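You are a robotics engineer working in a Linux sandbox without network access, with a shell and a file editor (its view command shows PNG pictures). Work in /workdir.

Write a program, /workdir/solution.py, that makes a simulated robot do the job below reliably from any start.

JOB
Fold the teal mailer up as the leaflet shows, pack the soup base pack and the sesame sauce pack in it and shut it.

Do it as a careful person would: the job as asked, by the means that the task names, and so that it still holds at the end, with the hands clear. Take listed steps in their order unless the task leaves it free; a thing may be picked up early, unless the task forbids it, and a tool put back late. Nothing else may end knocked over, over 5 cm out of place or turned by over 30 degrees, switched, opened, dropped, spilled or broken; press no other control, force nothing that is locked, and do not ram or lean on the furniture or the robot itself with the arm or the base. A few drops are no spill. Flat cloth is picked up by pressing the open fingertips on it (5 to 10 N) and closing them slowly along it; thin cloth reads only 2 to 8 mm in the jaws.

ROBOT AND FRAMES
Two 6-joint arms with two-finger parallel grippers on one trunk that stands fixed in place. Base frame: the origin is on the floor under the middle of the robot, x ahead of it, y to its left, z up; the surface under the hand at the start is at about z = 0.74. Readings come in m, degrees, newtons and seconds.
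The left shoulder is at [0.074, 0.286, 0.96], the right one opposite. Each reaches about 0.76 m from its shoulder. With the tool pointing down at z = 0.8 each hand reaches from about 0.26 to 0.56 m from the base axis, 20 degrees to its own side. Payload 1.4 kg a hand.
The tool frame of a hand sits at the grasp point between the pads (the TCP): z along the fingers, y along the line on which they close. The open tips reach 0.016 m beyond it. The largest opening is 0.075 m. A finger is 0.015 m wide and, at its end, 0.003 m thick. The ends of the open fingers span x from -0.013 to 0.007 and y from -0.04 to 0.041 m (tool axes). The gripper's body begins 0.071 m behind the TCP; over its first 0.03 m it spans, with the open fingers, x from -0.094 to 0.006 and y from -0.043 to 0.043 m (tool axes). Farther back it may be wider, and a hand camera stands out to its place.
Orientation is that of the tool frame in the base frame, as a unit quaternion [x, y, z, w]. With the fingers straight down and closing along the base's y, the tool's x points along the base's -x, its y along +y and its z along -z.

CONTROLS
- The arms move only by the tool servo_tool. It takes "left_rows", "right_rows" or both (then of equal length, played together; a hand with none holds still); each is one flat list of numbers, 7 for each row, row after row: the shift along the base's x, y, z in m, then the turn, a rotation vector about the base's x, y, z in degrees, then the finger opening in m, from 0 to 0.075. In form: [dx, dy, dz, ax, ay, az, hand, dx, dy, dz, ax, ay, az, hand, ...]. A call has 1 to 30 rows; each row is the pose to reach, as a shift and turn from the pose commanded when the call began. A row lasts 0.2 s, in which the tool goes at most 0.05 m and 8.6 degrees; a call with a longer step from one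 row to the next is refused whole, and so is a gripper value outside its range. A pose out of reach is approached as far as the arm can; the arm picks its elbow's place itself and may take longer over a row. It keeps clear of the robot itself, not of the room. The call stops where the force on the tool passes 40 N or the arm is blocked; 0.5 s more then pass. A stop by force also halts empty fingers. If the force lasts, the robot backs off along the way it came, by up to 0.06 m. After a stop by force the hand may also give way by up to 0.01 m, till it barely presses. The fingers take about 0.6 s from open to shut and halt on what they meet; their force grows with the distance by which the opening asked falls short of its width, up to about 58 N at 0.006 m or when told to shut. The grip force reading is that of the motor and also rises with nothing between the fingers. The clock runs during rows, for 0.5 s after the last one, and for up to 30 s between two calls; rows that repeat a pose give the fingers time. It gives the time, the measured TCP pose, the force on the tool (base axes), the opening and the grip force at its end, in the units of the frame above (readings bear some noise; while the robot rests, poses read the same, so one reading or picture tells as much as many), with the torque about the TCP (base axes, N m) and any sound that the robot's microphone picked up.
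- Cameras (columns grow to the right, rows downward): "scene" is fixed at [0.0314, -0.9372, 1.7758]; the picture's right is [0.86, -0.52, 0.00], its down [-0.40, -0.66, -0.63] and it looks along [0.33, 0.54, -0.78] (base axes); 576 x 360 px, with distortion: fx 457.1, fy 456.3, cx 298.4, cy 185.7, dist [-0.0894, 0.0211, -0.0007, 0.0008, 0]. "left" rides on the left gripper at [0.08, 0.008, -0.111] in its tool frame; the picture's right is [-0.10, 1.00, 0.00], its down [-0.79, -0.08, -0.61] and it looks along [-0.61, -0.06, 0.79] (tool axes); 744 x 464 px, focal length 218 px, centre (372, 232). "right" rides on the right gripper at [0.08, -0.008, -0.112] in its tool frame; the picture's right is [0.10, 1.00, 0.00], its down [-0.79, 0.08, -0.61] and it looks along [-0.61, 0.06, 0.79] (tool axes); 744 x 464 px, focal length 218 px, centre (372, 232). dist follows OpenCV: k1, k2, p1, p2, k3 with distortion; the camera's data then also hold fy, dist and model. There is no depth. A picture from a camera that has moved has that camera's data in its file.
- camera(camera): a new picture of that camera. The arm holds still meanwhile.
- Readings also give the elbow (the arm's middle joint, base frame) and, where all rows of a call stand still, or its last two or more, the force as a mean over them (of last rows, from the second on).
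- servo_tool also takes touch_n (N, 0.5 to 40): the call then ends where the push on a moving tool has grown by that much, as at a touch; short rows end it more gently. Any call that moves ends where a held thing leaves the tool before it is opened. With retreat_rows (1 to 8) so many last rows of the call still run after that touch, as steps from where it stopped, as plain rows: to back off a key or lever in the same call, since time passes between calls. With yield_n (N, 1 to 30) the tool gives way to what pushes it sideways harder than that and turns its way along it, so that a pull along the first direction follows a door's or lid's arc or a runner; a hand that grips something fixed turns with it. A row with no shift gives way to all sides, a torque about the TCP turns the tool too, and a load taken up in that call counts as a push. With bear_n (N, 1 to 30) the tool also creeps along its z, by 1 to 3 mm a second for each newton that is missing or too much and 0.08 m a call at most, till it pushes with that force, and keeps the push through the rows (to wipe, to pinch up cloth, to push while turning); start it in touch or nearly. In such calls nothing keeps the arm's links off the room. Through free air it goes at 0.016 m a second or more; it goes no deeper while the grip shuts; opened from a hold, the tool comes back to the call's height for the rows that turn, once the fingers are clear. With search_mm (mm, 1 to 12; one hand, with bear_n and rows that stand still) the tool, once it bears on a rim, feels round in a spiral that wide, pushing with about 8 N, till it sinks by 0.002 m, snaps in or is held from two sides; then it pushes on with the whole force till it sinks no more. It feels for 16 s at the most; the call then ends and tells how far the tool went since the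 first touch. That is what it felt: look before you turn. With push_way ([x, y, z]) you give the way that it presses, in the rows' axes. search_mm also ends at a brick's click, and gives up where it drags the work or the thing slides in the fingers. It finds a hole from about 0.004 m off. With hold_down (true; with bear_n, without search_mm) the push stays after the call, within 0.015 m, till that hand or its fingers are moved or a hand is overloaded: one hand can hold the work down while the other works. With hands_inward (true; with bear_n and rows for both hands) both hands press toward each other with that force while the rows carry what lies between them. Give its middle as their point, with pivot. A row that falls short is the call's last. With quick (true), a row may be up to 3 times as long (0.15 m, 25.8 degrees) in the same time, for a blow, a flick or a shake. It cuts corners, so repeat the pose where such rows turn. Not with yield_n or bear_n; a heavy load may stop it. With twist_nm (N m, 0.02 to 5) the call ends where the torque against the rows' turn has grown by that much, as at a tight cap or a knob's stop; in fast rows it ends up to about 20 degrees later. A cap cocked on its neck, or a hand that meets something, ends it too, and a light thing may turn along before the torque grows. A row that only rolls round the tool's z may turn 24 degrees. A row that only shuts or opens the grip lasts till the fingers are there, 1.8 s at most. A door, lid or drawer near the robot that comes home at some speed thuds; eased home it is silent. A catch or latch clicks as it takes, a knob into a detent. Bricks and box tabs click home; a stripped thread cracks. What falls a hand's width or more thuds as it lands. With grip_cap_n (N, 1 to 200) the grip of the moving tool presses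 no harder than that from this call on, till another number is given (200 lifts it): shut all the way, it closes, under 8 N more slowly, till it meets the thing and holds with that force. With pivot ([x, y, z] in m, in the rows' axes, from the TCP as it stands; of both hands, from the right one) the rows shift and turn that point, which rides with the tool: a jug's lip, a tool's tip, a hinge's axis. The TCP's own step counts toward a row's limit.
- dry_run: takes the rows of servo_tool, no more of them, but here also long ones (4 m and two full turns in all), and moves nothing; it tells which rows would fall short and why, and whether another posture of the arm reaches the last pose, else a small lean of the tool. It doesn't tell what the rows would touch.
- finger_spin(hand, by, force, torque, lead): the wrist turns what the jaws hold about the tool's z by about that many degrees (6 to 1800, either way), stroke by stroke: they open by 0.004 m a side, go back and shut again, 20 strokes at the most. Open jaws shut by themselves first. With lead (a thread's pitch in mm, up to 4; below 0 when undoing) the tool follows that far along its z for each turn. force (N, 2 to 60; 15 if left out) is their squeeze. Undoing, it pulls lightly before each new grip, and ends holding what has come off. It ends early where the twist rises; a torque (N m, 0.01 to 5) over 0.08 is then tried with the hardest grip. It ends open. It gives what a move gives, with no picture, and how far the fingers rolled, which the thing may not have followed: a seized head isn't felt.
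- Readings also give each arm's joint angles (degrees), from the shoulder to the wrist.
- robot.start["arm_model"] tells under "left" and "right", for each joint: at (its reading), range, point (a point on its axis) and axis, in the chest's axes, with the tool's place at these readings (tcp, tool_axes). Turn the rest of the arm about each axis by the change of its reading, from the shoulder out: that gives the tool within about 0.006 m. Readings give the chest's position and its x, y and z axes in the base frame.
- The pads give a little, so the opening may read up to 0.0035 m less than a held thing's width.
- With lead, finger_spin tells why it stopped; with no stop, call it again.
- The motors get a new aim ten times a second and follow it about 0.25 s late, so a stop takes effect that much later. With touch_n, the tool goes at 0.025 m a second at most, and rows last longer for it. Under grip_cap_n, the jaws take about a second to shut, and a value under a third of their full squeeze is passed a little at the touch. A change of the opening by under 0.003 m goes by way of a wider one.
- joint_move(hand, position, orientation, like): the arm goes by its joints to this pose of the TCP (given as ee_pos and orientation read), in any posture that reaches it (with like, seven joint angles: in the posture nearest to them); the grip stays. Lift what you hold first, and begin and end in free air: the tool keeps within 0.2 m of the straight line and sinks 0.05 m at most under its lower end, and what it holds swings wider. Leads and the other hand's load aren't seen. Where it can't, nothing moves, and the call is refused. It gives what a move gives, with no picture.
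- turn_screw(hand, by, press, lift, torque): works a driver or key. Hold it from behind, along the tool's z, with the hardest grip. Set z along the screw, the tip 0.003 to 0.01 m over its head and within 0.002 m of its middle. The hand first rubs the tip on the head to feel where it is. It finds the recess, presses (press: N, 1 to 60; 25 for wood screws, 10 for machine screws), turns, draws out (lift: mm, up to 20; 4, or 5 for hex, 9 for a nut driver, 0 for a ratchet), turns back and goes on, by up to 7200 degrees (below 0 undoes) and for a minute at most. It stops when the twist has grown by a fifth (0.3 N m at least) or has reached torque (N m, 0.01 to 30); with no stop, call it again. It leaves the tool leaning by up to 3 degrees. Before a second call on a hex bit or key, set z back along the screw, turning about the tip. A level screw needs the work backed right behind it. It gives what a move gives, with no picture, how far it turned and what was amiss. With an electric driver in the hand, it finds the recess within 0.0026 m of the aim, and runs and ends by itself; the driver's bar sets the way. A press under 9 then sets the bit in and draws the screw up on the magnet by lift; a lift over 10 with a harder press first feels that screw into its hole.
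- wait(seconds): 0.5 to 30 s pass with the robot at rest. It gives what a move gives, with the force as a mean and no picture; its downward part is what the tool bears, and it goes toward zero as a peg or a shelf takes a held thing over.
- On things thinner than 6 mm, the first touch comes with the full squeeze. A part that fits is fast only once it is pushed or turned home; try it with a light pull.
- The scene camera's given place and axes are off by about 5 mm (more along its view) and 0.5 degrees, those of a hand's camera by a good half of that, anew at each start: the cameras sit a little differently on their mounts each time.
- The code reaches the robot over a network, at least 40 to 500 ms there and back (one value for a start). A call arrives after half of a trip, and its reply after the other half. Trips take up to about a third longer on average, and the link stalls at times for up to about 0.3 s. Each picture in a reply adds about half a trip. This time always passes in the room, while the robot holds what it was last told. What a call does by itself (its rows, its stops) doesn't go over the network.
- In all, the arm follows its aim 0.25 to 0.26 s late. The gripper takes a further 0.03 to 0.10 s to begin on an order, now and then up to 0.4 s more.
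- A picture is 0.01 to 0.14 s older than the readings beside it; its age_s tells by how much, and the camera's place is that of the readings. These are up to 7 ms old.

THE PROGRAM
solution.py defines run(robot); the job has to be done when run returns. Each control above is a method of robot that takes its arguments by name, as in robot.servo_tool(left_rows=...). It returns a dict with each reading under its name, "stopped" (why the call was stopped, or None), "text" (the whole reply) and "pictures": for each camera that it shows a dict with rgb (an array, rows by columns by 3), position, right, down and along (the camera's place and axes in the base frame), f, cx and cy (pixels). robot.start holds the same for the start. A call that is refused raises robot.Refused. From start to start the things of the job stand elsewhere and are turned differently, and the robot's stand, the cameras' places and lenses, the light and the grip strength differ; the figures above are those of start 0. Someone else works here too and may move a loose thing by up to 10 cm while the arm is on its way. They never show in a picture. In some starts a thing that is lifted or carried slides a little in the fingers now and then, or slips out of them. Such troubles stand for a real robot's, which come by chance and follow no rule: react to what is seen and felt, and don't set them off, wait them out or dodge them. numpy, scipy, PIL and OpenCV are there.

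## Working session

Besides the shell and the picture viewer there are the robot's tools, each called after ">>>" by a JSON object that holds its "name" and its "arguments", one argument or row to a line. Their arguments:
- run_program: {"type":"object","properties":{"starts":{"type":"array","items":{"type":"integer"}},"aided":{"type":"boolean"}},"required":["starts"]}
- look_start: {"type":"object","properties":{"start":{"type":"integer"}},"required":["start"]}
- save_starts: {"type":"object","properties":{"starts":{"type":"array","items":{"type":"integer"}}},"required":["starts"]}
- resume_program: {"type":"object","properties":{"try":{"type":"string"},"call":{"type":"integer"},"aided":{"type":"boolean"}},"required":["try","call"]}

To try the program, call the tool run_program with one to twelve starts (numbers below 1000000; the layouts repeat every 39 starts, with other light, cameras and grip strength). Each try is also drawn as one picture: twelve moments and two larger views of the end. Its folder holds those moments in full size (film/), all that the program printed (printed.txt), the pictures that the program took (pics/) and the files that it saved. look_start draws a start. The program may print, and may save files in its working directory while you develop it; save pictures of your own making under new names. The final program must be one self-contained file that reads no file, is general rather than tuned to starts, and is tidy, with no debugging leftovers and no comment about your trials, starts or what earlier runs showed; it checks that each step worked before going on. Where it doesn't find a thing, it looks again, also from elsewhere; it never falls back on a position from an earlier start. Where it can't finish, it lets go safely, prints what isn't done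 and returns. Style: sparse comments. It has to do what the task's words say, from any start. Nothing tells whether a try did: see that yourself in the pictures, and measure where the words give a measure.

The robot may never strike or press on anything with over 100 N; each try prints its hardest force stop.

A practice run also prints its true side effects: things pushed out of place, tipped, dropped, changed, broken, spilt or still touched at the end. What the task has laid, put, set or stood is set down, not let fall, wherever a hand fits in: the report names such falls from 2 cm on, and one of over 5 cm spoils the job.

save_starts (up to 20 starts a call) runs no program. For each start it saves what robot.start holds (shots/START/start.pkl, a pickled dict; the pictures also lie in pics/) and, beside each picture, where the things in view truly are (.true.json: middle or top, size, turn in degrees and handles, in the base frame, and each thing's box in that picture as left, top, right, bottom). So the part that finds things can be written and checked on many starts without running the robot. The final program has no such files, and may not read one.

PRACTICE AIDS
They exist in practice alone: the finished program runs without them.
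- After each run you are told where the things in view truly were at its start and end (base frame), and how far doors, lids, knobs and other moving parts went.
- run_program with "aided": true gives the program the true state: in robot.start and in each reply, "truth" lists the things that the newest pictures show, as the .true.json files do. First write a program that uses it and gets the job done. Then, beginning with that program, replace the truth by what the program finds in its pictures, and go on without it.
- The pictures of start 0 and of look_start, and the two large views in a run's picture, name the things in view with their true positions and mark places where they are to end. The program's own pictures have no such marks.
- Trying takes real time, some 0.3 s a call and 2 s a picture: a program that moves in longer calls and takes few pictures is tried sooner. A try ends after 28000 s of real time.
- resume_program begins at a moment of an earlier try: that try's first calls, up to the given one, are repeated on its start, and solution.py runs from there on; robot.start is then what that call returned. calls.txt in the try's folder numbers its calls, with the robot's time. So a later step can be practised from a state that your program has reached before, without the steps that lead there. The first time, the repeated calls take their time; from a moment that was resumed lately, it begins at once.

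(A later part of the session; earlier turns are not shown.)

View /workdir/v/a.png

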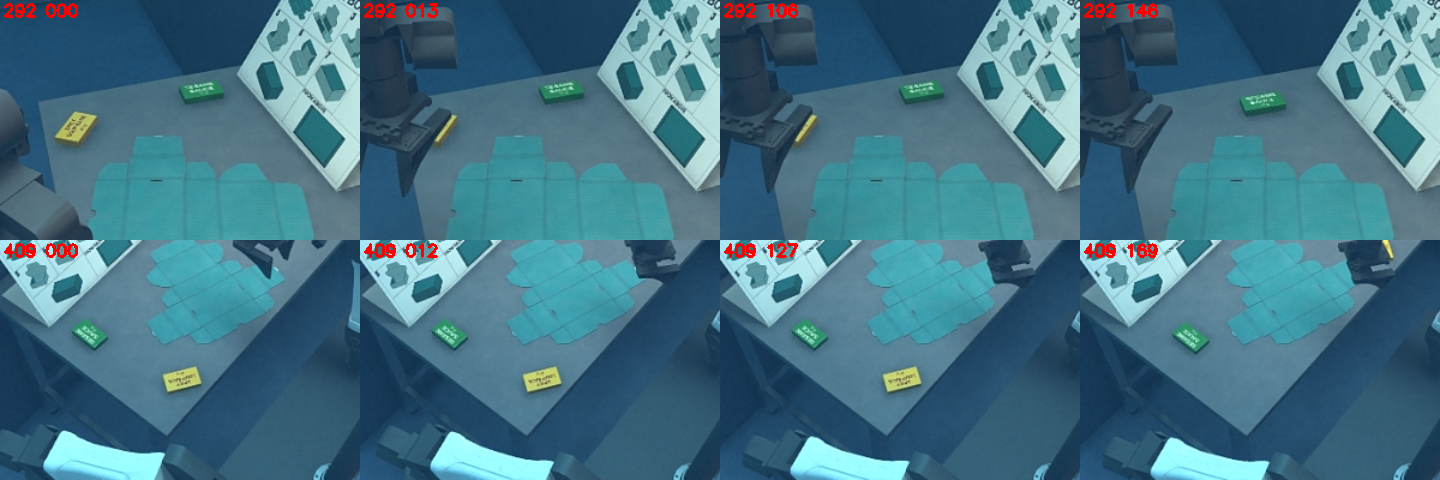

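```bash
cd /workdir && cat src/h_folds.py
```

```text
def edgewise(s, tilt, pitch=0.0):
    """Box frame: the jaws close along y, and the hand leans out toward its camera on side s."""
    return rot("x", pitch) @ rot("y", s * tilt) @ facing((0, 0, -1), (s, 0, 0))


def across(s, tilt, pitch=0.0):
    """Box frame: the jaws close along x, the camera is in front, and the hand leans out to side s."""
    return rot("x", pitch) @ rot("y", s * tilt) @ facing((0, 0, -1), (0, -1, 0))


def on_front(x, fold, height, outside=0.0, tipped=0.0):
    """A point of the front wall, with the floor tipped up about its back crease."""
    return (vec(x, WALL_Y, CARD / 2)
            + rot("x", -tipped) @ (rot("x", -fold) @ (0, -height, -outside) - (0, 2 * WALL_Y, 0)))


class Folder(Eyes):
    """The folds. Side s is +1 for the box's right side and the right hand, -1 for the left ones."""

    def __init__(self, robot):
        super().__init__(robot)
        self.locked = set()

    def at(self, tip, R, opening=0.0, finger=0, force=NO_FORCE, torque=NO_FORCE):
        """A pose given in the box frame, by the middle of the fingertips or the tip of one finger (+1 or -1)."""
        B, origin = self.mailer.frame()
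        offset = TIP + (0, finger * (opening / 2 + 1.5), 0)
        return Pose(origin + B @ (tip - R @ offset), B @ R, opening, B @ force, B @ torque)

    def front_pad_at(self, point, R, opening, force=NO_FORCE, depth=0.0):
        finger = -np.sign(R[1, 1])
        return self.at(point + R @ (0, 1.5 * finger, depth), R, opening, finger, force)

    def pin(self, hand, x, y, R, force, opening=0.0):
        self.go(hand, self.at((x, y, 22), R, opening))
        self.go(hand, self.eased(hand, self.at((x, y, 5), R, opening, force=(0, 0, -force))), step=9)

    def pinch(self, hand):
        self.grip(hand, 0, rest=4)
        if not 0.8 < self.opening(hand) < 7:
            raise Failed("the card is not between the fingers")

    def on_wall(self, s, x, tilt, fold, height=28.0, opening=0.0, down=0.0, tipped=0.0):
        return self.at(on_front(s * x, fold, height, 0, tipped), edgewise(s, tilt, 90 - fold - tipped), opening,
                       force=(0, 0, -down))

    def take_front(self, s, x, tilt):
        """Pinches the front wall and sets the floor down. Returns the hand's pose as a function of the wall's fold."""
        hand, pose = HAND[s], partial(self.on_wall, s, x, tilt)
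        fold, tipped = np.clip(self.mailer["front"] + 2, 50, 85), self.mailer["floor"]
        self.approach(hand, pose(fold, 85, 40, tipped=tipped))
        self.go(hand, pose(fold, 28, 28, tipped=tipped), step=12)
        self.settle(hand)
        self.pinch(hand)
        if tipped:
            self.go(hand, pose(max(fold, 65), tipped=tipped / 2), pose(max(fold, 70)), step=12)
            self.mailer = self.mailer.rocked(False)
        return pose

    def leave_front(self, s, pose, fold):
        self.go(HAND[s], pose(fold), pose(fold, opening=28), rest=2)
        self.go(HAND[s], pose(fold, 105, 28))

    def drag(self, z, yaw):
        """Slides the mailer to a place by its front wall. If it tips back when let go, it recoils a little."""
        def slack(s):
            arm = self.arms[HAND[s]]
            body = np.concatenate(arm.parts(self.on_wall(s, -15, 8, 80))[:2])
            return min(arm.slack(arm.aim(self.on_wall(s, -15, 8, 75, 85))), (body[:, 0].min() - SHELF) / 3)

        s, recoil = max(MARK, key=slack), 18j * spin(yaw) * (self.mailer["floor"] > 0)
        pose = self.take_front(s, -15, 8)
        self.mailer = self.mailer.placed(z + recoil, yaw)
        self.go(HAND[s], pose(83), step=15, swing=4)
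        self.leave_front(s, pose, 83)

    def raise_front(self):
        """With the back wall pinned, pries the front edge up, pinches it and lays the floor down under it."""
        x, wall, holding = -45, -FRONT_EDGE - WALL_Y, edgewise(1, 15, -14)

        def pry(tipped, push=6.0, lift=2.5, reach=wall, above=0.0, down=0.0):
            R = rot("z", np.interp(tipped, (9, 12), (5, -4))) @ edgewise(
                -1, np.interp(tipped, (3, 9, 25, 44), (-6, 22, 22, 10)), 5 + 0.3 * tipped)
            force = rot("x", -tipped) @ (0, push, min(tipped / 8, 1.2 + tipped / 32, lift) - down)
            return self.front_pad_at(on_front(x, 0, reach, 0.5, tipped) + (0, 0, above) + 5 * R[:, 0], R, 66, force)

        def under(tipped, reach=wall, force=NO_FORCE):
            R = edgewise(-1, 0, np.interp(tipped, (12, 30), (22, 30)))
            return self.front_pad_at(on_front(x, 0, reach, 1.5, tipped), R, 60, rot("x", -tipped) @ force, 28)

        def held(tipped, slope, down=0.0):
            return self.front_pad_at(on_front(x, slope - tipped, wall, 0, tipped), edgewise(-1, 0, 90 - slope), 0,
                                     rot("x", -tipped) @ (0, 0, -down), 28)

        self.enter({"left": pry(0, 0, reach=72, above=70), "right": self.at((x + 10, 91, 80), holding)})
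        self.pin("right", x + 10, 91, holding, 18)
        for _ in range(4 * (self.mailer["back"] < 12)):
            self.go("left", pry(0, 0, reach=70, above=40), pry(0, 0, reach=63, above=6), step=15)
            self.settle("left")
            self.go("left", pry(0, 0, reach=62, down=1.5), pry(0, 2, down=2), pry(0, down=2.5), step=5, rest=1)
            self.go("left", *map(pry, (3, 5, 7, 9, 12, 16, 20, 26, 32, 38, 44)))
            if self.miss("left") @ unit(pry(44, lift=0).force) < 13:
                self.go("left", pry(32, 6, 1.6), pry(24, 4, 0.8), pry(18, 3, 0.3), pry(16, 0, 0), pry(16, 0, 0, 78),
                        step=20)
                break
            self.go("left", pry(30, 0, 0, 85))
        low = np.clip(self.mailer["back"] - 4, 12, 30)
        self.go("left", under(low, 85), under(low, 60), under(low, force=(0, 3, 0)), step=15)
        self.go("left", *(under(tipped, force=(0, np.interp(tipped, (17, 55), (2.5, 0.3)), 1.3))
                          for tipped in (18, 24, 32, 40, 50, 60) if tipped > low), step=12)
        self.go("left", held(65, 65, -1.3), step=12)
        self.pinch("left")
        self.rise("right", 30)
        self.go("right", self.at((40, 130, 60), holding), self.at((200, 150, 110), holding))
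        beyond = [pose for pose in (held(0, fold, 3) for fold in (100, 105, 110)) if self.reaches("left", [pose], 0)]
        self.go("left", held(50, 68), held(34, 74, 2), held(17, 84, 3), held(0, 95, 3), *beyond, step=10)
        self.wait(20)
        self.go("left", held(0, 80), held(0, 65))
        self.grip("left", 40)
        self.go("left", self.on_wall(-1, -x, 0, 65, 85, 40))
        self.mailer = self.mailer.but(dict(front=62, back=28, floor=0))

    def crease_front(self):
        """Bends the front wall far over, so that it stays up."""
        pose = self.take_front(1, -15, 8)
        self.go("right", *(pose(fold, down=2.5) for fold in (80, 100, 120, 146)), step=10, swing=5)
        self.wait(25)
        self.go("right", pose(120, down=1.5), pose(100, down=0.5))
        self.leave_front(1, pose, 85)
        self.mailer = self.mailer.but(dict(front=80))

    def raise_back(self):
        """With the left side flap pinned, swings the back wall and the lid far over with a finger."""
        holding, pushing = rot("z", 35) @ edgewise(-1, 42), rot("z", 45) @ edgewise(1, 50)
        start = max(self.mailer["back"], 22)

        def behind(fold, off=6.0, push=0.0, out=0.0):
            tip = spot("back", (45, 232, -off), {"back": fold}) + (out, out, 0)
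            return self.at(tip, pushing, force=push * rot("x", fold)[:, 2])

        self.enter({"left": self.at((-188, 8, 80), holding, 36), "right": behind(max(start, 55), 28, out=70)})
        self.pin("left", -188, 8, holding, 16, 36)
        self.go("right", behind(start, 28, out=50), behind(start, 28))
        self.go("right", *(behind(fold, push=1.1) for fold in np.linspace(start + 2, 148, 12)), step=20)
        self.wait(25)
        self.go("right", *(behind(fold, push=(fold - 80) / 55) for fold in (130, 115, 100, 85)),
                behind(78, 20), behind(78, 20, out=70))
        self.rise("left", 60)
        self.mailer = self.mailer.but(dict(back=79, floor=0))

    def prop(self, s, fold, x=55.0, off=7.0):
        """The pose of a finger that reaches in from side s to behind the lid."""
        return self.at(spot("back", (s * x, 232, -off), {"back": fold}), facing((-s, 0.3, -0.35), (0, -1, 0)))

    def prop_lid(self, s, fold):
        """Pushes the lid and the back wall upright. Returns the finger's way out."""
        prop = partial(self.prop, s)
        self.go(HAND[s], prop(100, 200), prop(55, 160, 15), prop(55, off=15))
        self.go(HAND[s], prop(70), prop(80), prop(fold), step=15)
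        return [prop(75), prop(75, 170), prop(90, 220)]

    def fold_ears(self, s):
        """Starts each ear of one side with a fingertip, then squeezes both far in between the jaws."""
        hand, holder, holding, R, hinge_y = HAND[s], HAND[-s], edgewise(-s, 20), edgewise(s, 42), 54.5

        def rear(fold, push=1.8, z=13.0, out=0.0):
            tip = s * (EAR_X + 35 * cos(fold) + 3 * sin(fold) + out), hinge_y + 9 * cos(fold) - 35 * sin(fold), z
            return self.at(tip, across(s, 56), force=(-s * push * sin(fold), -push * cos(fold), 0))

        def near(fold, push=1.8, z=17.0, out=0.0):
            tip = s * (EAR_X + 46.6 * cos(fold) - 8 + out), 46.6 * sin(fold) - hinge_y - 3, z
            return self.at(tip, R, np.interp(fold, (0, 65), (46, 20)), -np.sign(R[1, 1]),
                           (-s * push * sin(fold), push * cos(fold), 0))

        def both(fold, push=0.0):
            opening = min(WIDE, 2 * (hinge_y - 32 * sin(fold)) - 3 + 6 * cos(fold))
            return self.at((s * (EAR_X + 32 * cos(fold) + 5), 0, 17), R, opening, force=(-s * push, 0, 0))

        self.enter({holder: self.at((-s * 45, -10, 80), holding, 36), hand: rear(-25, 0, 70, 55)})
        self.pin(holder, -s * 45, -10, holding, 18, 36)
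        self.go(hand, rear(-25, 0, out=35), rear(-25, 0), step=15)
        self.go(hand, rear(0, 0), *map(rear, (15, 30, 45, 60, 75)), step=8)
        self.go(hand, rear(55, 1), rear(40, 0), rear(40, 0, 20, 50), near(-15, 0, 37, 50), near(-15, 0, out=30),
                near(-15, 0), step=15)
        self.go(hand, near(0, 0), *map(near, (15, 30, 45, 60, 66)), step=8)
        self.go(hand, near(50, 1), near(30, 0), near(20, 0), near(20, 0, out=30), self.at((s * 150, 0, 17), R, WIDE),
                step=15)
        self.go(hand, both(20), both(40, 2), both(60, 3), both(80, 3.5), both(100, 3.5), both(120, 3), both(135, 3),
                both(144, 3), step=6)
        self.wait(10)
        self.go(hand, both(120, 1.5), both(90), self.at((s * 150, 0, 17), R, 45), self.at((s * 150, 0, 90), R, 45),
                step=15)
        if self.mailer["back ear" + MARK[-s]] > 45:
            self.go(hand, *self.prop_lid(s, 83))
        self.rise(holder, 100)
        self.mailer = self.mailer.but({"front ear" + MARK[s]: 85, "back ear" + MARK[s]: 85})

    def roll_side(self, s):
        """Lifts the side flap to upright, rolls it over the ears and presses its tab home."""
        hand, holder, y = HAND[s], HAND[-s], -28

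        def held(fold, height=28.0, opening=0.0, tipped=0.0, down=0.0):
            if -s in self.locked:
                tip, R = vec(-s * 85, -26, height), across(-s, 0, 20)
            else:
                tip, R = on_front(-35 * s, fold, height), edgewise(-s, 28, 90 - fold)
            tipping, pivot = rot("y", -s * tipped), vec(-s * OUTER_X, 0, 0)
            return self.at(pivot + tipping @ (tip - pivot), tipping @ R, opening, force=(0, 0, -down))

        def finger(x, z, tilt, opening=0.0, force=(0, 0), pitch=12.0):
            R = across(s, tilt, pitch)
            return self.at((s * x, y, z), R, opening, -s * np.sign(R[0, 1]), (s * force[0], 0, force[1]))

        def lead(wall, rolled, push):
            R, t = folded({"outer+": wall, "top+": rolled / 2, "inner+": rolled / 2})["inner+"]
            (x, _, z), force = R @ (np.interp(wall, (30, 90), (190, 197)), 0, -2) + t, push * R[:, 2]
            up = force[2] if wall + rolled < 180 else np.interp(wall + rolled, (180, 220), (-3, -4.5))
            return finger(x, z, np.interp(rolled, (20, 90, 130, 160), (45, 15, 5, 1)) + (90 - wall) * (rolled > 70),
                          np.interp(rolled, (12, 60, 90, 115, 130, 145, 160), (0, 72, 68, 56, 46, 36, 25)),
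                          (min(force[0], 0), up), np.interp(wall, (30, 90), (12, 20)))

        self.heard, curled = "", self.mailer.curl(s) > 75
        astride = lead(np.clip(self.mailer["outer" + MARK[s]], 35, 70), 100, 0)
        self.enter({holder: held(80, 85, 40), hand: backed(astride, 70) if curled else finger(245, 60, 45)})
        self.go(holder, held(80, 28, 30), step=12)
        self.settle(holder)
        self.grip(holder, 0, rest=4)
        if curled:
            self.move({holder: [held(90), held(90, down=12)], hand: [astride]}, step=10)
            self.go(hand, lead(72, 106, 3), lead(90, 108, 3), step=6)
        else:
            self.move({holder: [held(88, tipped=7, down=1)], hand: [finger(235, 14, 45)]}, step=15)
            self.go(hand, finger(192, 14, 45), step=15)
            self.move({holder: [held(90), held(90, down=12)], hand: [lead(20, 8, 1.2)]}, step=10)
            self.go(hand, *(lead(wall, 12, 1.5) for wall in range(30, 91, 10)), step=12)
            self.go(hand, *(lead(90, rolled, 3.2) for rolled in (25, 40, 55, 70, 80)), step=6)
        self.go(holder, held(93), held(93, opening=30), rest=2)
        self.go(holder, held(93, 110, 30), self.prop(-s, 115, 160))
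        way_out = self.prop_lid(-s, 90)
        self.go(hand, *(lead(90, rolled, 3) for rolled in (90, 100, 115, 130, 145, 160)[2 * curled:]), step=6)
        home = self.seat_tab(s, y)
        self.grip(hand, 36 if home else 70, grip_cap_n=200)
        self.rise(hand, 75)
        self.move({holder: way_out, hand: [self.at((s * 170, y, 130), across(s, 20, 20), WIDE)]})
        if not home:
            raise Failed("the tab did not click")
        self.mailer = self.mailer.but({name + MARK[s]: fold for name, fold in ROLLED.items()})
        self.locked.add(s)

    def seat_tab(self, s, y):
        hand = HAND[s]

        def clamp(tilt, down=0.0, twist=0.0):
            return self.at((s * 85, y, 18), across(s, tilt, 20), force=(0, 0, -down), torque=(0, -s * twist, 0))

        self.go(hand, clamp(1, 2), rest=4, step=3)
        for tilt in (5, 0, 6):
            if self.opening(hand) > 11:
                self.go(hand, clamp(tilt), rest=2, swing=2)
        if not 7 < self.opening(hand) < 11:
            return "click" in self.heard
        self.go(hand, clamp(0, 8), grip_cap_n=20)
        for tilt, twist in ((-3, 0.6), (-6, 0.9), (-9, 1.0), (-12, 1.2), (-15, 1.3), (-18, 1.4)):
            if "click" not in self.heard:
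                self.go(hand, clamp(tilt, 10, twist), swing=2)
        self.go(hand, clamp(0))
        return "click" in self.heard

    def hold_box(self, s):
        pose = self.take_front(s, 35, 28)
        self.go(HAND[s], pose(84), pose(84, down=12))
        return pose

    def bend_tuck(self, s=1):
        """Takes the tuck flap loosely between the jaws, from the side, and rolls it over."""
        hand, holding = HAND[s], self.hold_box(-s)

        def fork(fold, opening, out=0.0, twist=0.0, lead=0.0):
            dip, tip = np.interp(fold, (10, 50), (27, 12)), (s * (50 + out), 245 + out / 4, 1.5)
            R = facing((-s * cos(dip), out / 700, -sin(dip)), rot("x", fold + lead)[:, 2])
            return self.at(spot("tuck", tip, dict(back=88, lid=2, tuck=fold)), R, opening, 0, (0, 8 * twist, 0),
                           (twist, 0, 0))

        start = max(self.mailer["tuck"], 0)
        self.enter({hand: fork(45, 40, 110)})
        self.go(hand, fork(start, 40, 70))
        self.go(hand, fork(start, 40), step=15)
        self.settle(hand)
        self.grip(hand, 3, rest=4)
        self.go(hand, *(fork(fold, np.interp(fold, (0, 60), (3, 7)), 0, 0.2, min(10, fold / 6))
                        for fold in range(15, 121, 15) if fold > start), swing=5)
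        self.wait(6)
        self.go(hand, fork(100, 11, twist=0.1), fork(72, 16), fork(72, 24), rest=2)
        self.go(hand, fork(72, 24, 70), fork(72, 24, 130))
        self.leave_front(-s, holding, 84)
        self.mailer = self.mailer.but(dict(tuck=73))

    def bend_wing(self, s):
        """Turns the wing forward in a pinch, then squeezes it toward the lid."""
        hand, holding = HAND[s], self.hold_box(-s)
        sideways = rot("z", s * 4) @ facing((-s * cos(20), 0, -sin(20)), (0, 0, 1))

        def turned(fold, opening=0.0, out=0.0, twist=0.0):
            R = rot("z", -s * fold) @ edgewise(s, 60)
            tip = spot("wing+", (103, 166, 1.5), {"back": 88, "wing+": fold}) * (s, 1, 1)
            return self.at(tip - out * R[:, 2], R, opening, torque=(0, 0, -s * twist))

        def squeezed(fold, push=0.0, out=0.0):
            x, y, z = spot("wing+", (112, 165, -np.interp(fold, (0, 90), (5, 1))),
                           {"back": np.interp(fold, (60, 120), (88, 90)), "wing+": fold})
            force = -push * vec(s * sin(fold), cos(fold) * np.interp(fold, (90, 140), (1, 0)), 0)
            return self.at((s * (x + out), y, z), sideways, 52 - y + np.interp(fold, (20, 105, 140), (29, 24, 0)),
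                           -np.sign(sideways[1, 1]), force)

        start = self.mailer["wing" + MARK[s]]
        if start < 25:
            self.enter({hand: turned(start, 40, 90)})
            self.go(hand, turned(start, 40), step=15)
            self.pinch(hand)
            self.go(hand, *(turned(fold, twist=0.13) for fold in (25, 42, 60, 76)), swing=5)
            self.wait(5)
            self.go(hand, turned(60, twist=0.06), turned(40), turned(40, 24), rest=2)
            self.go(hand, turned(40, 24, 60), turned(10, 24, 100), self.at((s * 180, 20, 150), across(s, 60), 40),
                    squeezed(20, out=50))
            start = 42
        else:
            self.enter({hand: squeezed(start - 22, out=70)})
        self.go(hand, squeezed(start - 22), step=15)
        self.go(hand, *(squeezed(fold, np.interp(fold, (start - 4, start + 38, 120), (0, 3.7, 5.5)))
                        for fold in np.linspace(start - 7, 122, 7)), step=6)
        self.insist(hand)
        self.go(hand, squeezed(138, 5.5), squeezed(153, 4), step=3)
        self.wait(10)
        self.go(hand, squeezed(130, 1.5), squeezed(100), self.at((s * 85, 26, 118), sideways, 70), step=8, rest=2)
        self.go(hand, self.at((s * 150, 26, 118), sideways, 70))
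        self.leave_front(-s, holding, 84)
        self.mailer = self.mailer.but({"wing" + MARK[s]: 91})

    def shut_lid(self, s=1):
        """Forks the corner of lid and tuck flap, which bends the flap in, swings both down and presses them home."""
        hand = HAND[s]

        def fork(fold, inset, opening, pitch, moment=0.0, inward=0.0, above=0.0):
            (lid, t), R = folded(dict(back=91, lid=fold))["lid"], edgewise(s, 22, pitch)
            return self.at(lid @ (s * 3, TUCK_Y - inset, -2) + t + (0, 0, above), R, opening, np.sign(R[1, 1]),
                           1000 * moment / (TUCK_Y - LID_Y - inset) * lid[:, 2] - inward * lid[:, 1])

        def swing(fold):
            stage = np.interp(fold, (start, 58, 76), (0, 58, 76))
            lag = np.interp(stage, (0, 30, 58, 70, 76), (9, 17, 14, 25, 27))
            moment = np.interp(fold - start, (0, 14 + start / 2, 60), (0, 0.19, 0.17))
            return fork(fold, np.interp(stage, (0, 30), (13, 19)), 30, fold - lag, moment,
                        np.interp(stage, (25, 55), (3.3, 1.3)))

        start = np.clip(self.mailer["lid"], 0, 52)
        pitch, lean = start - 9, start + 1.6 * (self.mailer["back"] - 91)
        entry = [fork(lean - 5, -46, 46, pitch + 12), fork(lean - 6, -18, 46, pitch + 6)]
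        if self.mailer["tuck"] < 50:
            raise Failed("the tuck flap has unfolded")
        self.approach(hand, entry[0])
        # A push along a half-shut lid would slide the box away, so the other hand leans against its back.
        behind = [self.at((-s * x, y, 44), across(-s, 50)) for x, y in ((130, 85), (0, 80), (0, 52))]
        if start > 15:
            self.enter({HAND[-s]: behind[0]})
            self.go(HAND[-s], *behind[1:], step=12)
        self.go(hand, entry[1], step=15)
        self.settle(hand)
        self.go(hand, fork(lean - 7, 5, 46, pitch + 1, inward=2.6), fork(lean - 4, 13, 40, pitch, inward=3.3), step=5)
        if self.miss(hand)[2] > 7:
            self.go(hand, *entry[::-1], step=12)
            raise Failed("a finger came down on the lid's edge")
        self.go(hand, *map(swing, np.linspace(start, max(50, start + 4), 8)), step=8)
        self.settle(hand)
        self.go(hand, *map(swing, (58, 64, 70, 76)), step=4)
        if self.miss(hand)[2] > 13:
            self.go(hand, swing(58), fork(42, 19, 40, 21), fork(38, -46, 40, 21), step=12)
            self.mailer = self.mailer.but(dict(lid=40))
            raise Failed("a flap caught on the rim")
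        self.go(hand, fork(77, 19, 33, 35, 0.17), fork(80, 19, 33, 10, 0.17), fork(82, 19, 33, -3, 0.17), swing=4)
        self.go(hand, *(self.eased(hand, fork(91, 19, 33, -3, moment)) for moment in (0.25, 0.6, 1.0)), step=5)
        self.wait(10)
        self.go(hand, fork(90, 19, 33, -3), fork(85, 19, 33, -3, above=90), step=10)
        if start > 15:
            self.go(HAND[-s], *behind[1::-1])
        self.mailer = self.mailer.but(dict(back=90, lid=90, tuck=89))


class Rehearsal(Folder):
    """Goes through a fold without moving, to tell where on the table it can be done."""

    def __init__(self, job, fold, ideal):
        vars(self).update(vars(job), goal=dict(job.goal), locked=set(job.locked), mailer=job.mailer.placed(*ideal))
        self.ideal, self.card, self.poses = ideal, np.concatenate(self.mailer.polygons()), {}
        fold(self)

    def move(self, paths, **_):
        for name, path in paths.items():
            self.poses.setdefault(name, []).extend(path)
            self.goal[name] = path[-1]

    def enter(self, poses):
        self.move({name: [pose] for name, pose in poses.items()})

    def approach(self, name, pose):
        self.go(name, pose)

    def reaches(self, *_):
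        return False

    def miss(self, name):
        return np.zeros(3)

    def succeed(self, *_):
        return True

    settle = wait = pinch = seat_tab = succeed

    def margins(self, z, yaw):
        """For each place, the least slack of a joint or, at 3 mm a degree, of the room on the table."""
        turned = spin(yaw - self.ideal[1])[:, None]
        margins = [26 - 2 * np.abs(np.angle(turned, deg=True))]

        def moved(points):
            return raised(z[:, None] + turned * (flatten(points) - self.ideal[0]), points[:, 2])

        def clear(points):
            return Floorplan.read(self.table.clear, flatten(moved(points)) - 0.45 * points[:, 2])

        room = [clear(self.card) - 10, Floorplan.read(self.table.on_table, z[:, None]) - 40]
        for name, poses in self.poses.items():
            arm, (p, R, _, force, _) = self.arms[name], map(np.array, zip(*poses))
            q = arm.solve(moved(p), raised(turned[..., None] * (R[:, 0] + 1j * R[:, 1]), R[:, 2]).swapaxes(-1, -2))
            margins.append(arm.slack(q + [arm.aim(pose) for pose in poses] - arm.solve(p, R)))
            hands = np.array([np.concatenate(arm.parts(pose)[:5]) for pose in poses])
            hand, low = np.concatenate(hands), hands[hands[..., 2] < 135]
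            bearing = np.r_[(p + R @ TIP)[force[:, 2] < -8], hands[(hands[..., 2] < 4) & (force[:, 2:] < -1)]]
            room += [moved(low[ConvexHull(low[:, :2]).vertices])[..., 0] - SHELF - 8,
                     clear(hand[ConvexHull(hand).vertices]) - 10,
                     Floorplan.read(self.table.on_table, flatten(moved(bearing))) - 8]
        return np.concatenate(margins + [part / 3 for part in room], 1).min(1)

    def better_place(self, place):
        """A place to which the mailer should be moved first, or None."""
        x, y, yaw = np.mgrid[-70:71:10, -80:61:10, -18:19:3].reshape(3, -1)
        z, yaw = np.r_[place[0], self.ideal[0] + x + 1j * y], np.r_[place[1], self.ideal[1] + yaw]
        margins = self.margins(z, yaw)
        best = np.argmax(np.minimum(margins, 9)
                         - np.hypot(np.abs(z - self.ideal[0]) / 25, wrap(yaw - self.ideal[1]) / 8))
        return (z[best], yaw[best]) if margins[0] < min(1, margins[best] - 3) else None
```

```bash
cd /workdir && for s in 292 409 446; do ls runs/087_start$s/pics | grep png | sed -E 's/_(.).*/\1/' | tr '\n' ' '; echo; echo; done; sed -n 76,93p src/f_eyes.py; sed -n 110,170p src/f_eyes.py
```

```text
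000l 000r 000s 003l 004r 008l 009r 013s 017l 020l 024l 028l 031l 035l 038l 042l 045l 049l 054r 058r 062r 065r 069r 072r 076r 080r 083r 087r 092l 093r 097l 098r 101l 102r 106s 109r 116r 125r 129l 137l 138r 142l 143r 146s 149r 157r 174r 177l 178r 188l 189r 198l 199r 208l 209r 218l 219r 228l 229r 232l 233r 237l 240l 243l 246l 251l 255l 258l 261l 266l 271l 275r 279r 282r 285r 288r 291r 295r 298r 301r 304r 309l 310r 314l 315r 354l 355r 358l 359r 373l 374r 377l 378r 389l 390r 393l 394r 407l 408r 412l 413r 424l 425r 428l 429r 445l 446r 449l 450r 469l 470r 474l 475r 504l 505r 508l 509r 535l 536r 539l 540r 543r 549r 561l 562r 565l 566r 569r 587l 588r 591l 592r 613l 614r 617l 618r 643l 644r 647l 648r 673l 674r 677l 678r 698l 699r 702l 703r 

000l 000r 000s 003l 004r 008l 009r 012s 017l 020l 024l 028l 031l 035l 038l 043l 049l 054l 059r 063r 067r 070r 075r 079r 082r 086r 090r 093r 098l 099r 103l 104r 108l 109r 113l 114r 118l 119r 122l 123r 127s 130r 139r 148r 152r 160l 161r 165l 166r 169s 172r 175r 191r 194l 195r 198l 199r 203l 204r 207l 208r 217l 218r 222l 223r 226l 227r 231l 232r 241l 242r 245l 246r 255l 256r 259l 260r 269l 270r 273l 274r 283l 284r 287l 288r 297l 298r 301l 302r 311l 312r 315l 316r 319l 320r 324l 325r 328l 329r 332l 333r 337l 341l 344l 348l 352l 355l 359l 362l 365l 368l 372r 375r 379r 382r 385r 388r 391r 394r 397r 400r 405l 406r 409l 410r 441l 442r 445l 446r 455l 456r 460l 461r 475l 476r 479l 480r 492l 493r 497l 498r 510l 511r 514l 515r 525l 526r 529l 530r 547l 548r 551l 552r 571l 572r 575l 576r 603l 604r 607l 608r 635l 636r 639l 640r 643r 651r 663l 664r 667l 668r 671r 686l 687r 690l 691r 710l 711r 714l 715r 741l 742r 745l 746r 757l 758r 761l 762r 786l 787r 790l 791r 800l 801r 804l 805r 823l 824r 828l 829r 

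000l 000r 000s 003l 004r 008l 009r 013s 017l 020l 024l 028l 032l 035l 039l 043l 046l 050l 055r 059r 063r 066r 070r 074r 077r 081r 084r 088r 093l 094r 098l 099r 102l 103r 107s 110r 128r 131l 138l 147l 151r 159r 168r 171l 172r 182l 183r 192l 193r 202l 203r 213l 214r 223l 224r 233l 234r 243l 244r 253l 254r 263l 264r 272l 273r 282l 283r 286l 287r 291l 294l 297l 300l 303l 306l 310l 313l 316l 319l 323r 327r 330r 333r 336r 339r 342r 346r 349r 352r 356l 357r 360l 361r 391l 392r 395l 396r 412l 413r 416l 417r 427l 428r 431l 432r 445l 446r 449l 450r 461l 462r 466l 467r 483l 484r 487l 488r 498l 499r 502l 503r 523l 524r 527l 528r 556l 557r 560l 561r 572l 573r 576l 577r 604l 605r 608l 609r 612r 618r 629l 630r 633l 634r 638r 644r 655l 656r 659l 660r 670l 671r 675l 676r 696l 697r 700l 701r 727l 728r 731l 732r 757l 758r 761l 762r 777l 778r 781l 782r 

    def look(self, ranges, pairs=2):
        """Finds the mailer's pose and its folds. Those in ranges may have changed by much."""
        x, y = np.clip((self.mailer["x"], self.mailer["y"]), (340, -100), (420, 50))
        views = []
        for ahead, out, height, lean, pitch in self.LOOKOUTS:
            with suppress(Failed):
                self.enter({name: tip_at((max(x + ahead, 300), y + s * out, height),
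                                         rot("y", -pitch) @ rot("x", -s * lean) @ DOWN, WIDE)
                            for name, s in SIDE.items()})
            views += [self.view(name) for name in SIDE]
            if len(views) >= 2 * pairs:
                fit, agreement = self.tracker.fit(views, self.mailer, ranges, wide=len(views) > 2 * pairs)
                if agreement > 0.6:
                    break
        if agreement < 0.45:
            raise Failed("the mailer is not to be made out")
        self.mailer, self.views = fit, views

        for _ in range(min(count, len(poses))):
            chosen.append(gaps.argmax())
            gaps = np.minimum(gaps, np.linalg.norm(angles - angles[chosen[-1]], axis=1))
        return [poses[k] for k in sorted(chosen, key=lambda k: angles[k][5])]

    def sight_blank(self, name):
        """The pose of the hand's camera in the box frame, or None if the picture does not show it well."""
        view = self.view(name)
        guess = self.tracker.climb([view], self.mailer, 24)
        spreads = dict(x=30, y=30, z=20, yaw=8, pitch=5, roll=5)
        fit, agreement = self.tracker.refine([view], guess, spreads, (20, 14, 9, 6, 4, 2.5, 2.5), shading=0)
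        B, origin = fit.frame()
        return (B.T @ (view.p - origin), B.T @ view.R) if agreement > 0.55 else None

    def adjust(self, rounds):
        """Fits the arms' errors and the blank's pose in each round. Returns the errors and each sighting's misfit."""
        size = 2 * len(Arm.SPREAD)

        def errors(x):
            return dict(zip(SIDE, x[:size].reshape(2, -1) * Arm.SPREAD))

        def misfits(x):
            rows = []
            for (blank, sightings), shift in zip(rounds, x[size:].reshape(-1, 3) * (30, 30, 5)):
                B, origin = blank.plus(("x", "y", "yaw"), shift).frame()
                for name, q, (seen_p, seen_R) in sightings:
                    p, R = self.arms[name].camera(q, errors=errors(x)[name])
                    rows.append(np.r_[p - origin - B @ seen_p + 150 * (R - B @ seen_R)[:, 2],
                                      4 * rotvec(R @ (B @ seen_R).T)])
            return np.array(rows)

        start = np.r_[np.ravel([arm.errors / Arm.SPREAD for arm in self.arms.values()]), np.zeros(3 * len(rounds))]
        x = least_squares(lambda x: np.r_[misfits(x).ravel() / 0.6, x], start, max_nfev=3, x_scale=100).x
        return errors(x), np.linalg.norm(misfits(x), axis=1)

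    def calibrate(self, count=10):
        sightings = []
        for name in SIDE:
            for pose in self.viewpoints(name, count):
                try:
                    self.approach(name, pose)
                except Failed:
                    continue
                seen = self.sight_blank(name)
                if seen:
                    sightings.append((name, self.angles(name), seen))
            self.park(name)
        for _ in range(4):
            if min([name for name, *_ in sightings].count(name) for name in SIDE) < count / 2:
                break
            rounds = self.rounds + [(self.mailer, sightings)]
            errors, misfits = self.adjust(rounds)
            misfits = misfits[-len(sightings):]
            if misfits.max() < 3.5:
                self.rounds = rounds
                for name, arm in self.arms.items():
                    arm.errors = errors[name]
                return
            del sightings[misfits.argmax()]
        raise Failed("the sightings of the blank do not agree")
```

>>> {"name": "run_program", "arguments": {
  "starts": [507,509,512,515,518,522,527,531,533,536,539,543]
}}

```text
start 507: the program ran to its end; ended at 1347 s after 635 calls; force stops 0; side effects: none; picture: runs/088_start507/film.png
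truly, at the start (base frame, m): teal mailer middle [0.447, -0.212, 0.741], turned 158.0 degrees; soup base pack middle [0.338, 0.011, 0.748], turned 11.0 degrees; teal mailer inside top [0.445, -0.215, 0.743], turned 158.0 degrees; sesame sauce pack middle [0.47, -0.014, 0.748], turned -37.0 degrees; teal mailer right back ear middle [0.317, -0.245, 0.741], turned to 0.0 degrees (shut 90.0, open 0.0); teal mailer right outer wall middle [0.338, -0.167, 0.741], turned to -0.0 degrees (shut 90.0, open 0.0); teal mailer right wall top middle [0.307, -0.155, 0.741], turned to -0.0 degrees (shut 90.0, open 0.0); teal mailer right lid wing middle [0.295, -0.323, 0.741], turned to 0.0 degrees (shut 90.0, open 0.0); teal mailer right inner wall middle [0.278, -0.143, 0.741], turned to -0.0 degrees (shut 90.0, open 0.0); teal mailer back wall middle [0.416, -0.287, 0.741], turned to -0.0 degrees (shut 90.0, open 0.0); teal mailer right front ear middle [0.377, -0.097, 0.741], turned to -0.0 degrees (shut 90.0, open 0.0); teal mailer lid middle [0.386, -0.36, 0.741], turned to -0.0 degrees (shut 90.0, open 0.0); teal mailer front wall middle [0.477, -0.137, 0.741], turned to 0.0 degrees (shut 90.0, open 0.0); teal mailer tuck flap middle [0.358, -0.43, 0.741], turned to -0.0 degrees (shut 90.0, open 0.0); teal mailer left back ear middle [0.516, -0.326, 0.741], turned to 0.0 degrees (shut 90.0, open 0.0); teal mailer left lid wing middle [0.478, -0.397, 0.741], turned to 0.0 degrees (shut 90.0, open 0.0)
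truly, at the end (base frame, m): teal mailer right wall top middle [0.422, -0.132, 0.801], turned to 81.6 degrees (shut 90.0, open 0.0); teal mailer left wall top middle [0.434, 0.038, 0.801], turned to 80.9 degrees (shut 90.0, open 0.0); teal mailer right front ear middle [0.39, -0.13, 0.772], turned to 89.4 degrees (shut 90.0, open 0.0); teal mailer left front ear middle [0.402, 0.04, 0.772], turned to 89.4 degrees (shut 90.0, open 0.0); teal mailer right lid wing middle [0.424, -0.123, 0.777], turned to 91.0 degrees (shut 90.0, open 0.0); teal mailer right outer wall middle [0.422, -0.135, 0.771], turned to 89.6 degrees (shut 90.0, open 0.0); teal mailer right inner wall middle [0.423, -0.128, 0.773], turned to 97.6 degrees (shut 90.0, open 0.0); teal mailer left lid wing middle [0.435, 0.03, 0.777], turned to 89.0 degrees (shut 90.0, open 0.0); teal mailer left inner wall middle [0.434, 0.034, 0.773], turned to 98.3 degrees (shut 90.0, open 0.0); teal mailer left outer wall middle [0.434, 0.041, 0.771], turned to 89.6 degrees (shut 90.0, open 0.0); teal mailer lid middle [0.429, -0.047, 0.798], turned to 91.3 degrees (shut 90.0, open 0.0); teal mailer front wall middle [0.374, -0.043, 0.771], turned to 84.2 degrees (shut 90.0, open 0.0); teal mailer tuck flap middle [0.379, -0.043, 0.77], turned to 88.1 degrees (shut 90.0, open 0.0); teal mailer back wall middle [0.479, -0.05, 0.771], turned to 91.3 degrees (shut 90.0, open 0.0); leaflet middle [0.773, -0.249, 0.873], turned -83.0 degrees
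truly, parts that move: teal mailer right back ear turns from 90 (shut) to 0 (open) degrees: 0 at the start, -1.1 to 145.7 on the way, 89.5 at the end; teal mailer right outer wall turns from 90 (shut) to 0 (open) degrees: -0 at the start, -0 to 90.4 on the way, 89.6 at the end; teal mailer right wall top turns from 90 (shut) to 0 (open) degrees: -0 at the start, -0 to 98 on the way, 81.6 at the end; teal mailer right lid wing turns from 90 (shut) to 0 (open) degrees: 0 at the start, 0 to 153 on the way, 91 at the end; teal mailer right inner wall turns from 90 (shut) to 0 (open) degrees: -0 at the start, -0 to 108.1 on the way, 97.6 at the end; teal mailer back wall turns from 90 (shut) to 0 (open) degrees: -0 at the start, -0 to 91.3 on the way, 91.3 at the end; teal mailer right front ear turns from 90 (shut) to 0 (open) degrees: -0 at the start, -10.2 to 146.4 on the way, 89.4 at the end; teal mailer lid turns from 90 (shut) to 0 (open) degrees: -0 at the start, -2.2 to 91.4 on the way, 91.3 at the end
Trying to set the packs aside: the sesame sauce pack has been moved
The mailer is folded, packed and shut.

start 509: the program ran to its end; ended at 661 s after 397 calls; force stops 0; side effects: none; picture: runs/088_start509/film.png
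truly, at the start (base frame, m): teal mailer middle [0.336, -0.036, 0.741], turned -92.0 degrees; soup base pack middle [0.45, 0.18, 0.748], turned 11.0 degrees; teal mailer inside top [0.34, -0.036, 0.743], turned -92.0 degrees; sesame sauce pack middle [0.576, 0.112, 0.748], turned -91.0 degrees; teal mailer left inner wall middle [0.342, 0.147, 0.741], turned to -0.0 degrees (shut 90.0, open 0.0); teal mailer right outer wall middle [0.332, -0.154, 0.741], turned to -0.0 degrees (shut 90.0, open 0.0); teal mailer left wall top middle [0.341, 0.115, 0.741], turned to -0.0 degrees (shut 90.0, open 0.0); teal mailer front wall middle [0.255, -0.033, 0.741], turned to 0.0 degrees (shut 90.0, open 0.0); teal mailer right front ear middle [0.252, -0.14, 0.741], turned to -0.0 degrees (shut 90.0, open 0.0); teal mailer right wall top middle [0.33, -0.186, 0.741], turned to -0.0 degrees (shut 90.0, open 0.0); teal mailer back wall middle [0.417, -0.039, 0.741], turned to -0.0 degrees (shut 90.0, open 0.0); teal mailer right back ear middle [0.412, -0.146, 0.741], turned to 0.0 degrees (shut 90.0, open 0.0); teal mailer left outer wall middle [0.34, 0.082, 0.741], turned to -0.0 degrees (shut 90.0, open 0.0); teal mailer right inner wall middle [0.329, -0.218, 0.741], turned to -0.0 degrees (shut 90.0, open 0.0); teal mailer left back ear middle [0.419, 0.069, 0.741], turned to 0.0 degrees (shut 90.0, open 0.0); teal mailer left front ear middle [0.26, 0.074, 0.741], turned to -0.0 degrees (shut 90.0, open 0.0)
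truly, at the end (base frame, m): teal mailer middle [0.428, -0.111, 0.76], turned -128.0 degrees; soup base pack middle [0.419, -0.458, 0.748], turned -24.0 degrees; teal mailer inside top [0.431, -0.114, 0.76], turned -128.0 degrees; sesame sauce pack middle [0.314, -0.544, 0.748], turned 136.0 degrees; teal mailer left front ear middle [0.434, 0.02, 0.788], turned to 0.0 degrees (shut 90.0, open 0.0); teal mailer front wall middle [0.368, -0.065, 0.788], turned to 1.0 degrees (shut 90.0, open 0.0); teal mailer right front ear middle [0.303, -0.15, 0.788], turned to 0.0 degrees (shut 90.0, open 0.0); teal mailer right wall top middle [0.335, -0.23, 0.76], turned to -0.0 degrees (shut 90.0, open 0.0); teal mailer right inner wall middle [0.316, -0.256, 0.76], turned to -0.0 degrees (shut 90.0, open 0.0); teal mailer right outer wall middle [0.355, -0.204, 0.76], turned to 0.4 degrees (shut 90.0, open 0.0); teal mailer right back ear middle [0.422, -0.243, 0.742], turned to 0.2 degrees (shut 90.0, open 0.0); teal mailer left outer wall middle [0.5, -0.018, 0.76], turned to 0.6 degrees (shut 90.0, open 0.0); teal mailer left wall top middle [0.52, 0.008, 0.76], turned to -0.0 degrees (shut 90.0, open 0.0); teal mailer left inner wall middle [0.54, 0.033, 0.761], turned to 0.0 degrees (shut 90.0, open 0.0); teal mailer right lid wing middle [0.492, -0.285, 0.742], turned to 0.1 degrees (shut 90.0, open 0.0); teal mailer back wall middle [0.489, -0.159, 0.742], turned to 20.1 degrees (shut 90.0, open 0.0)
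truly, parts that move: teal mailer left inner wall turns from 90 (shut) to 0 (open) degrees: -0 at the start, -0 to 0.1 on the way, 0 at the end; teal mailer right outer wall turns from 90 (shut) to 0 (open) degrees: -0 at the start, -0 to 0.8 on the way, 0.4 at the end; teal mailer left wall top turns from 90 (shut) to 0 (open) degrees: -0 at the start, -0.1 to -0 on the way, -0 at the end; teal mailer front wall turns from 90 (shut) to 0 (open) degrees: 0 at the start, 0 to 6.1 on the way, 1 at the end; teal mailer right front ear turns from 90 (shut) to 0 (open) degrees: -0 at the start, -0 to -0 on the way, 0 at the end; teal mailer right wall top turns from 90 (shut) to 0 (open) degrees: -0 at the start, -0 to -0 on the way, -0 at the end; teal mailer back wall turns from 90 (shut) to 0 (open) degrees: -0 at the start, -0.1 to 54.8 on the way, 20.1 at the end; teal mailer right back ear turns from 90 (shut) to 0 (open) degrees: 0 at the start, 0 to 0.2 on the way, 0.2 at the end
Trying to set the packs aside: stopped in row 8 (right hand): the held thing left the tool; the commanded pose is now the measured one
Trying to set the packs aside: the sesame sauce pack has been moved
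Trying to raise the front wall: a pose was out of reach
Trying to raise the front wall: a pose was out of reach
Trying to raise the front wall: a pose was out of reach
Trying to raise the front wall: a pose was out of reach
Not done: could not raise the front wall (it did not work in several tries); the steps after that are left undone too.

start 512: the program ran to its end; ended at 1228 s after 610 calls; force stops 0; side effects: none; picture: runs/088_start512/film.png
truly, at the start (base frame, m): teal mailer middle [0.42, -0.143, 0.741], turned -68.0 degrees; soup base pack middle [0.476, 0.146, 0.748], turned 4.0 degrees; teal mailer inside top [0.424, -0.141, 0.743], turned -68.0 degrees; sesame sauce pack middle [0.607, 0.154, 0.748], turned 41.0 degrees; teal mailer left front ear middle [0.306, -0.073, 0.741], turned to -0.0 degrees (shut 90.0, open 0.0); teal mailer front wall middle [0.345, -0.173, 0.741], turned to 0.0 degrees (shut 90.0, open 0.0); teal mailer left outer wall middle [0.376, -0.033, 0.741], turned to -0.0 degrees (shut 90.0, open 0.0); teal mailer left wall top middle [0.363, -0.003, 0.741], turned to -0.0 degrees (shut 90.0, open 0.0); teal mailer left inner wall middle [0.351, 0.027, 0.741], turned to -0.0 degrees (shut 90.0, open 0.0); teal mailer right front ear middle [0.386, -0.272, 0.741], turned to -0.0 degrees (shut 90.0, open 0.0); teal mailer left back ear middle [0.453, -0.013, 0.741], turned to 0.0 degrees (shut 90.0, open 0.0); teal mailer back wall middle [0.495, -0.112, 0.741], turned to -0.0 degrees (shut 90.0, open 0.0); teal mailer right outer wall middle [0.464, -0.252, 0.741], turned to -0.0 degrees (shut 90.0, open 0.0); teal mailer right wall top middle [0.476, -0.283, 0.741], turned to -0.0 degrees (shut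 90.0, open 0.0); teal mailer right back ear middle [0.534, -0.213, 0.741], turned to 0.0 degrees (shut 90.0, open 0.0); teal mailer left lid wing middle [0.532, 0.009, 0.741], turned to 0.0 degrees (shut 90.0, open 0.0)
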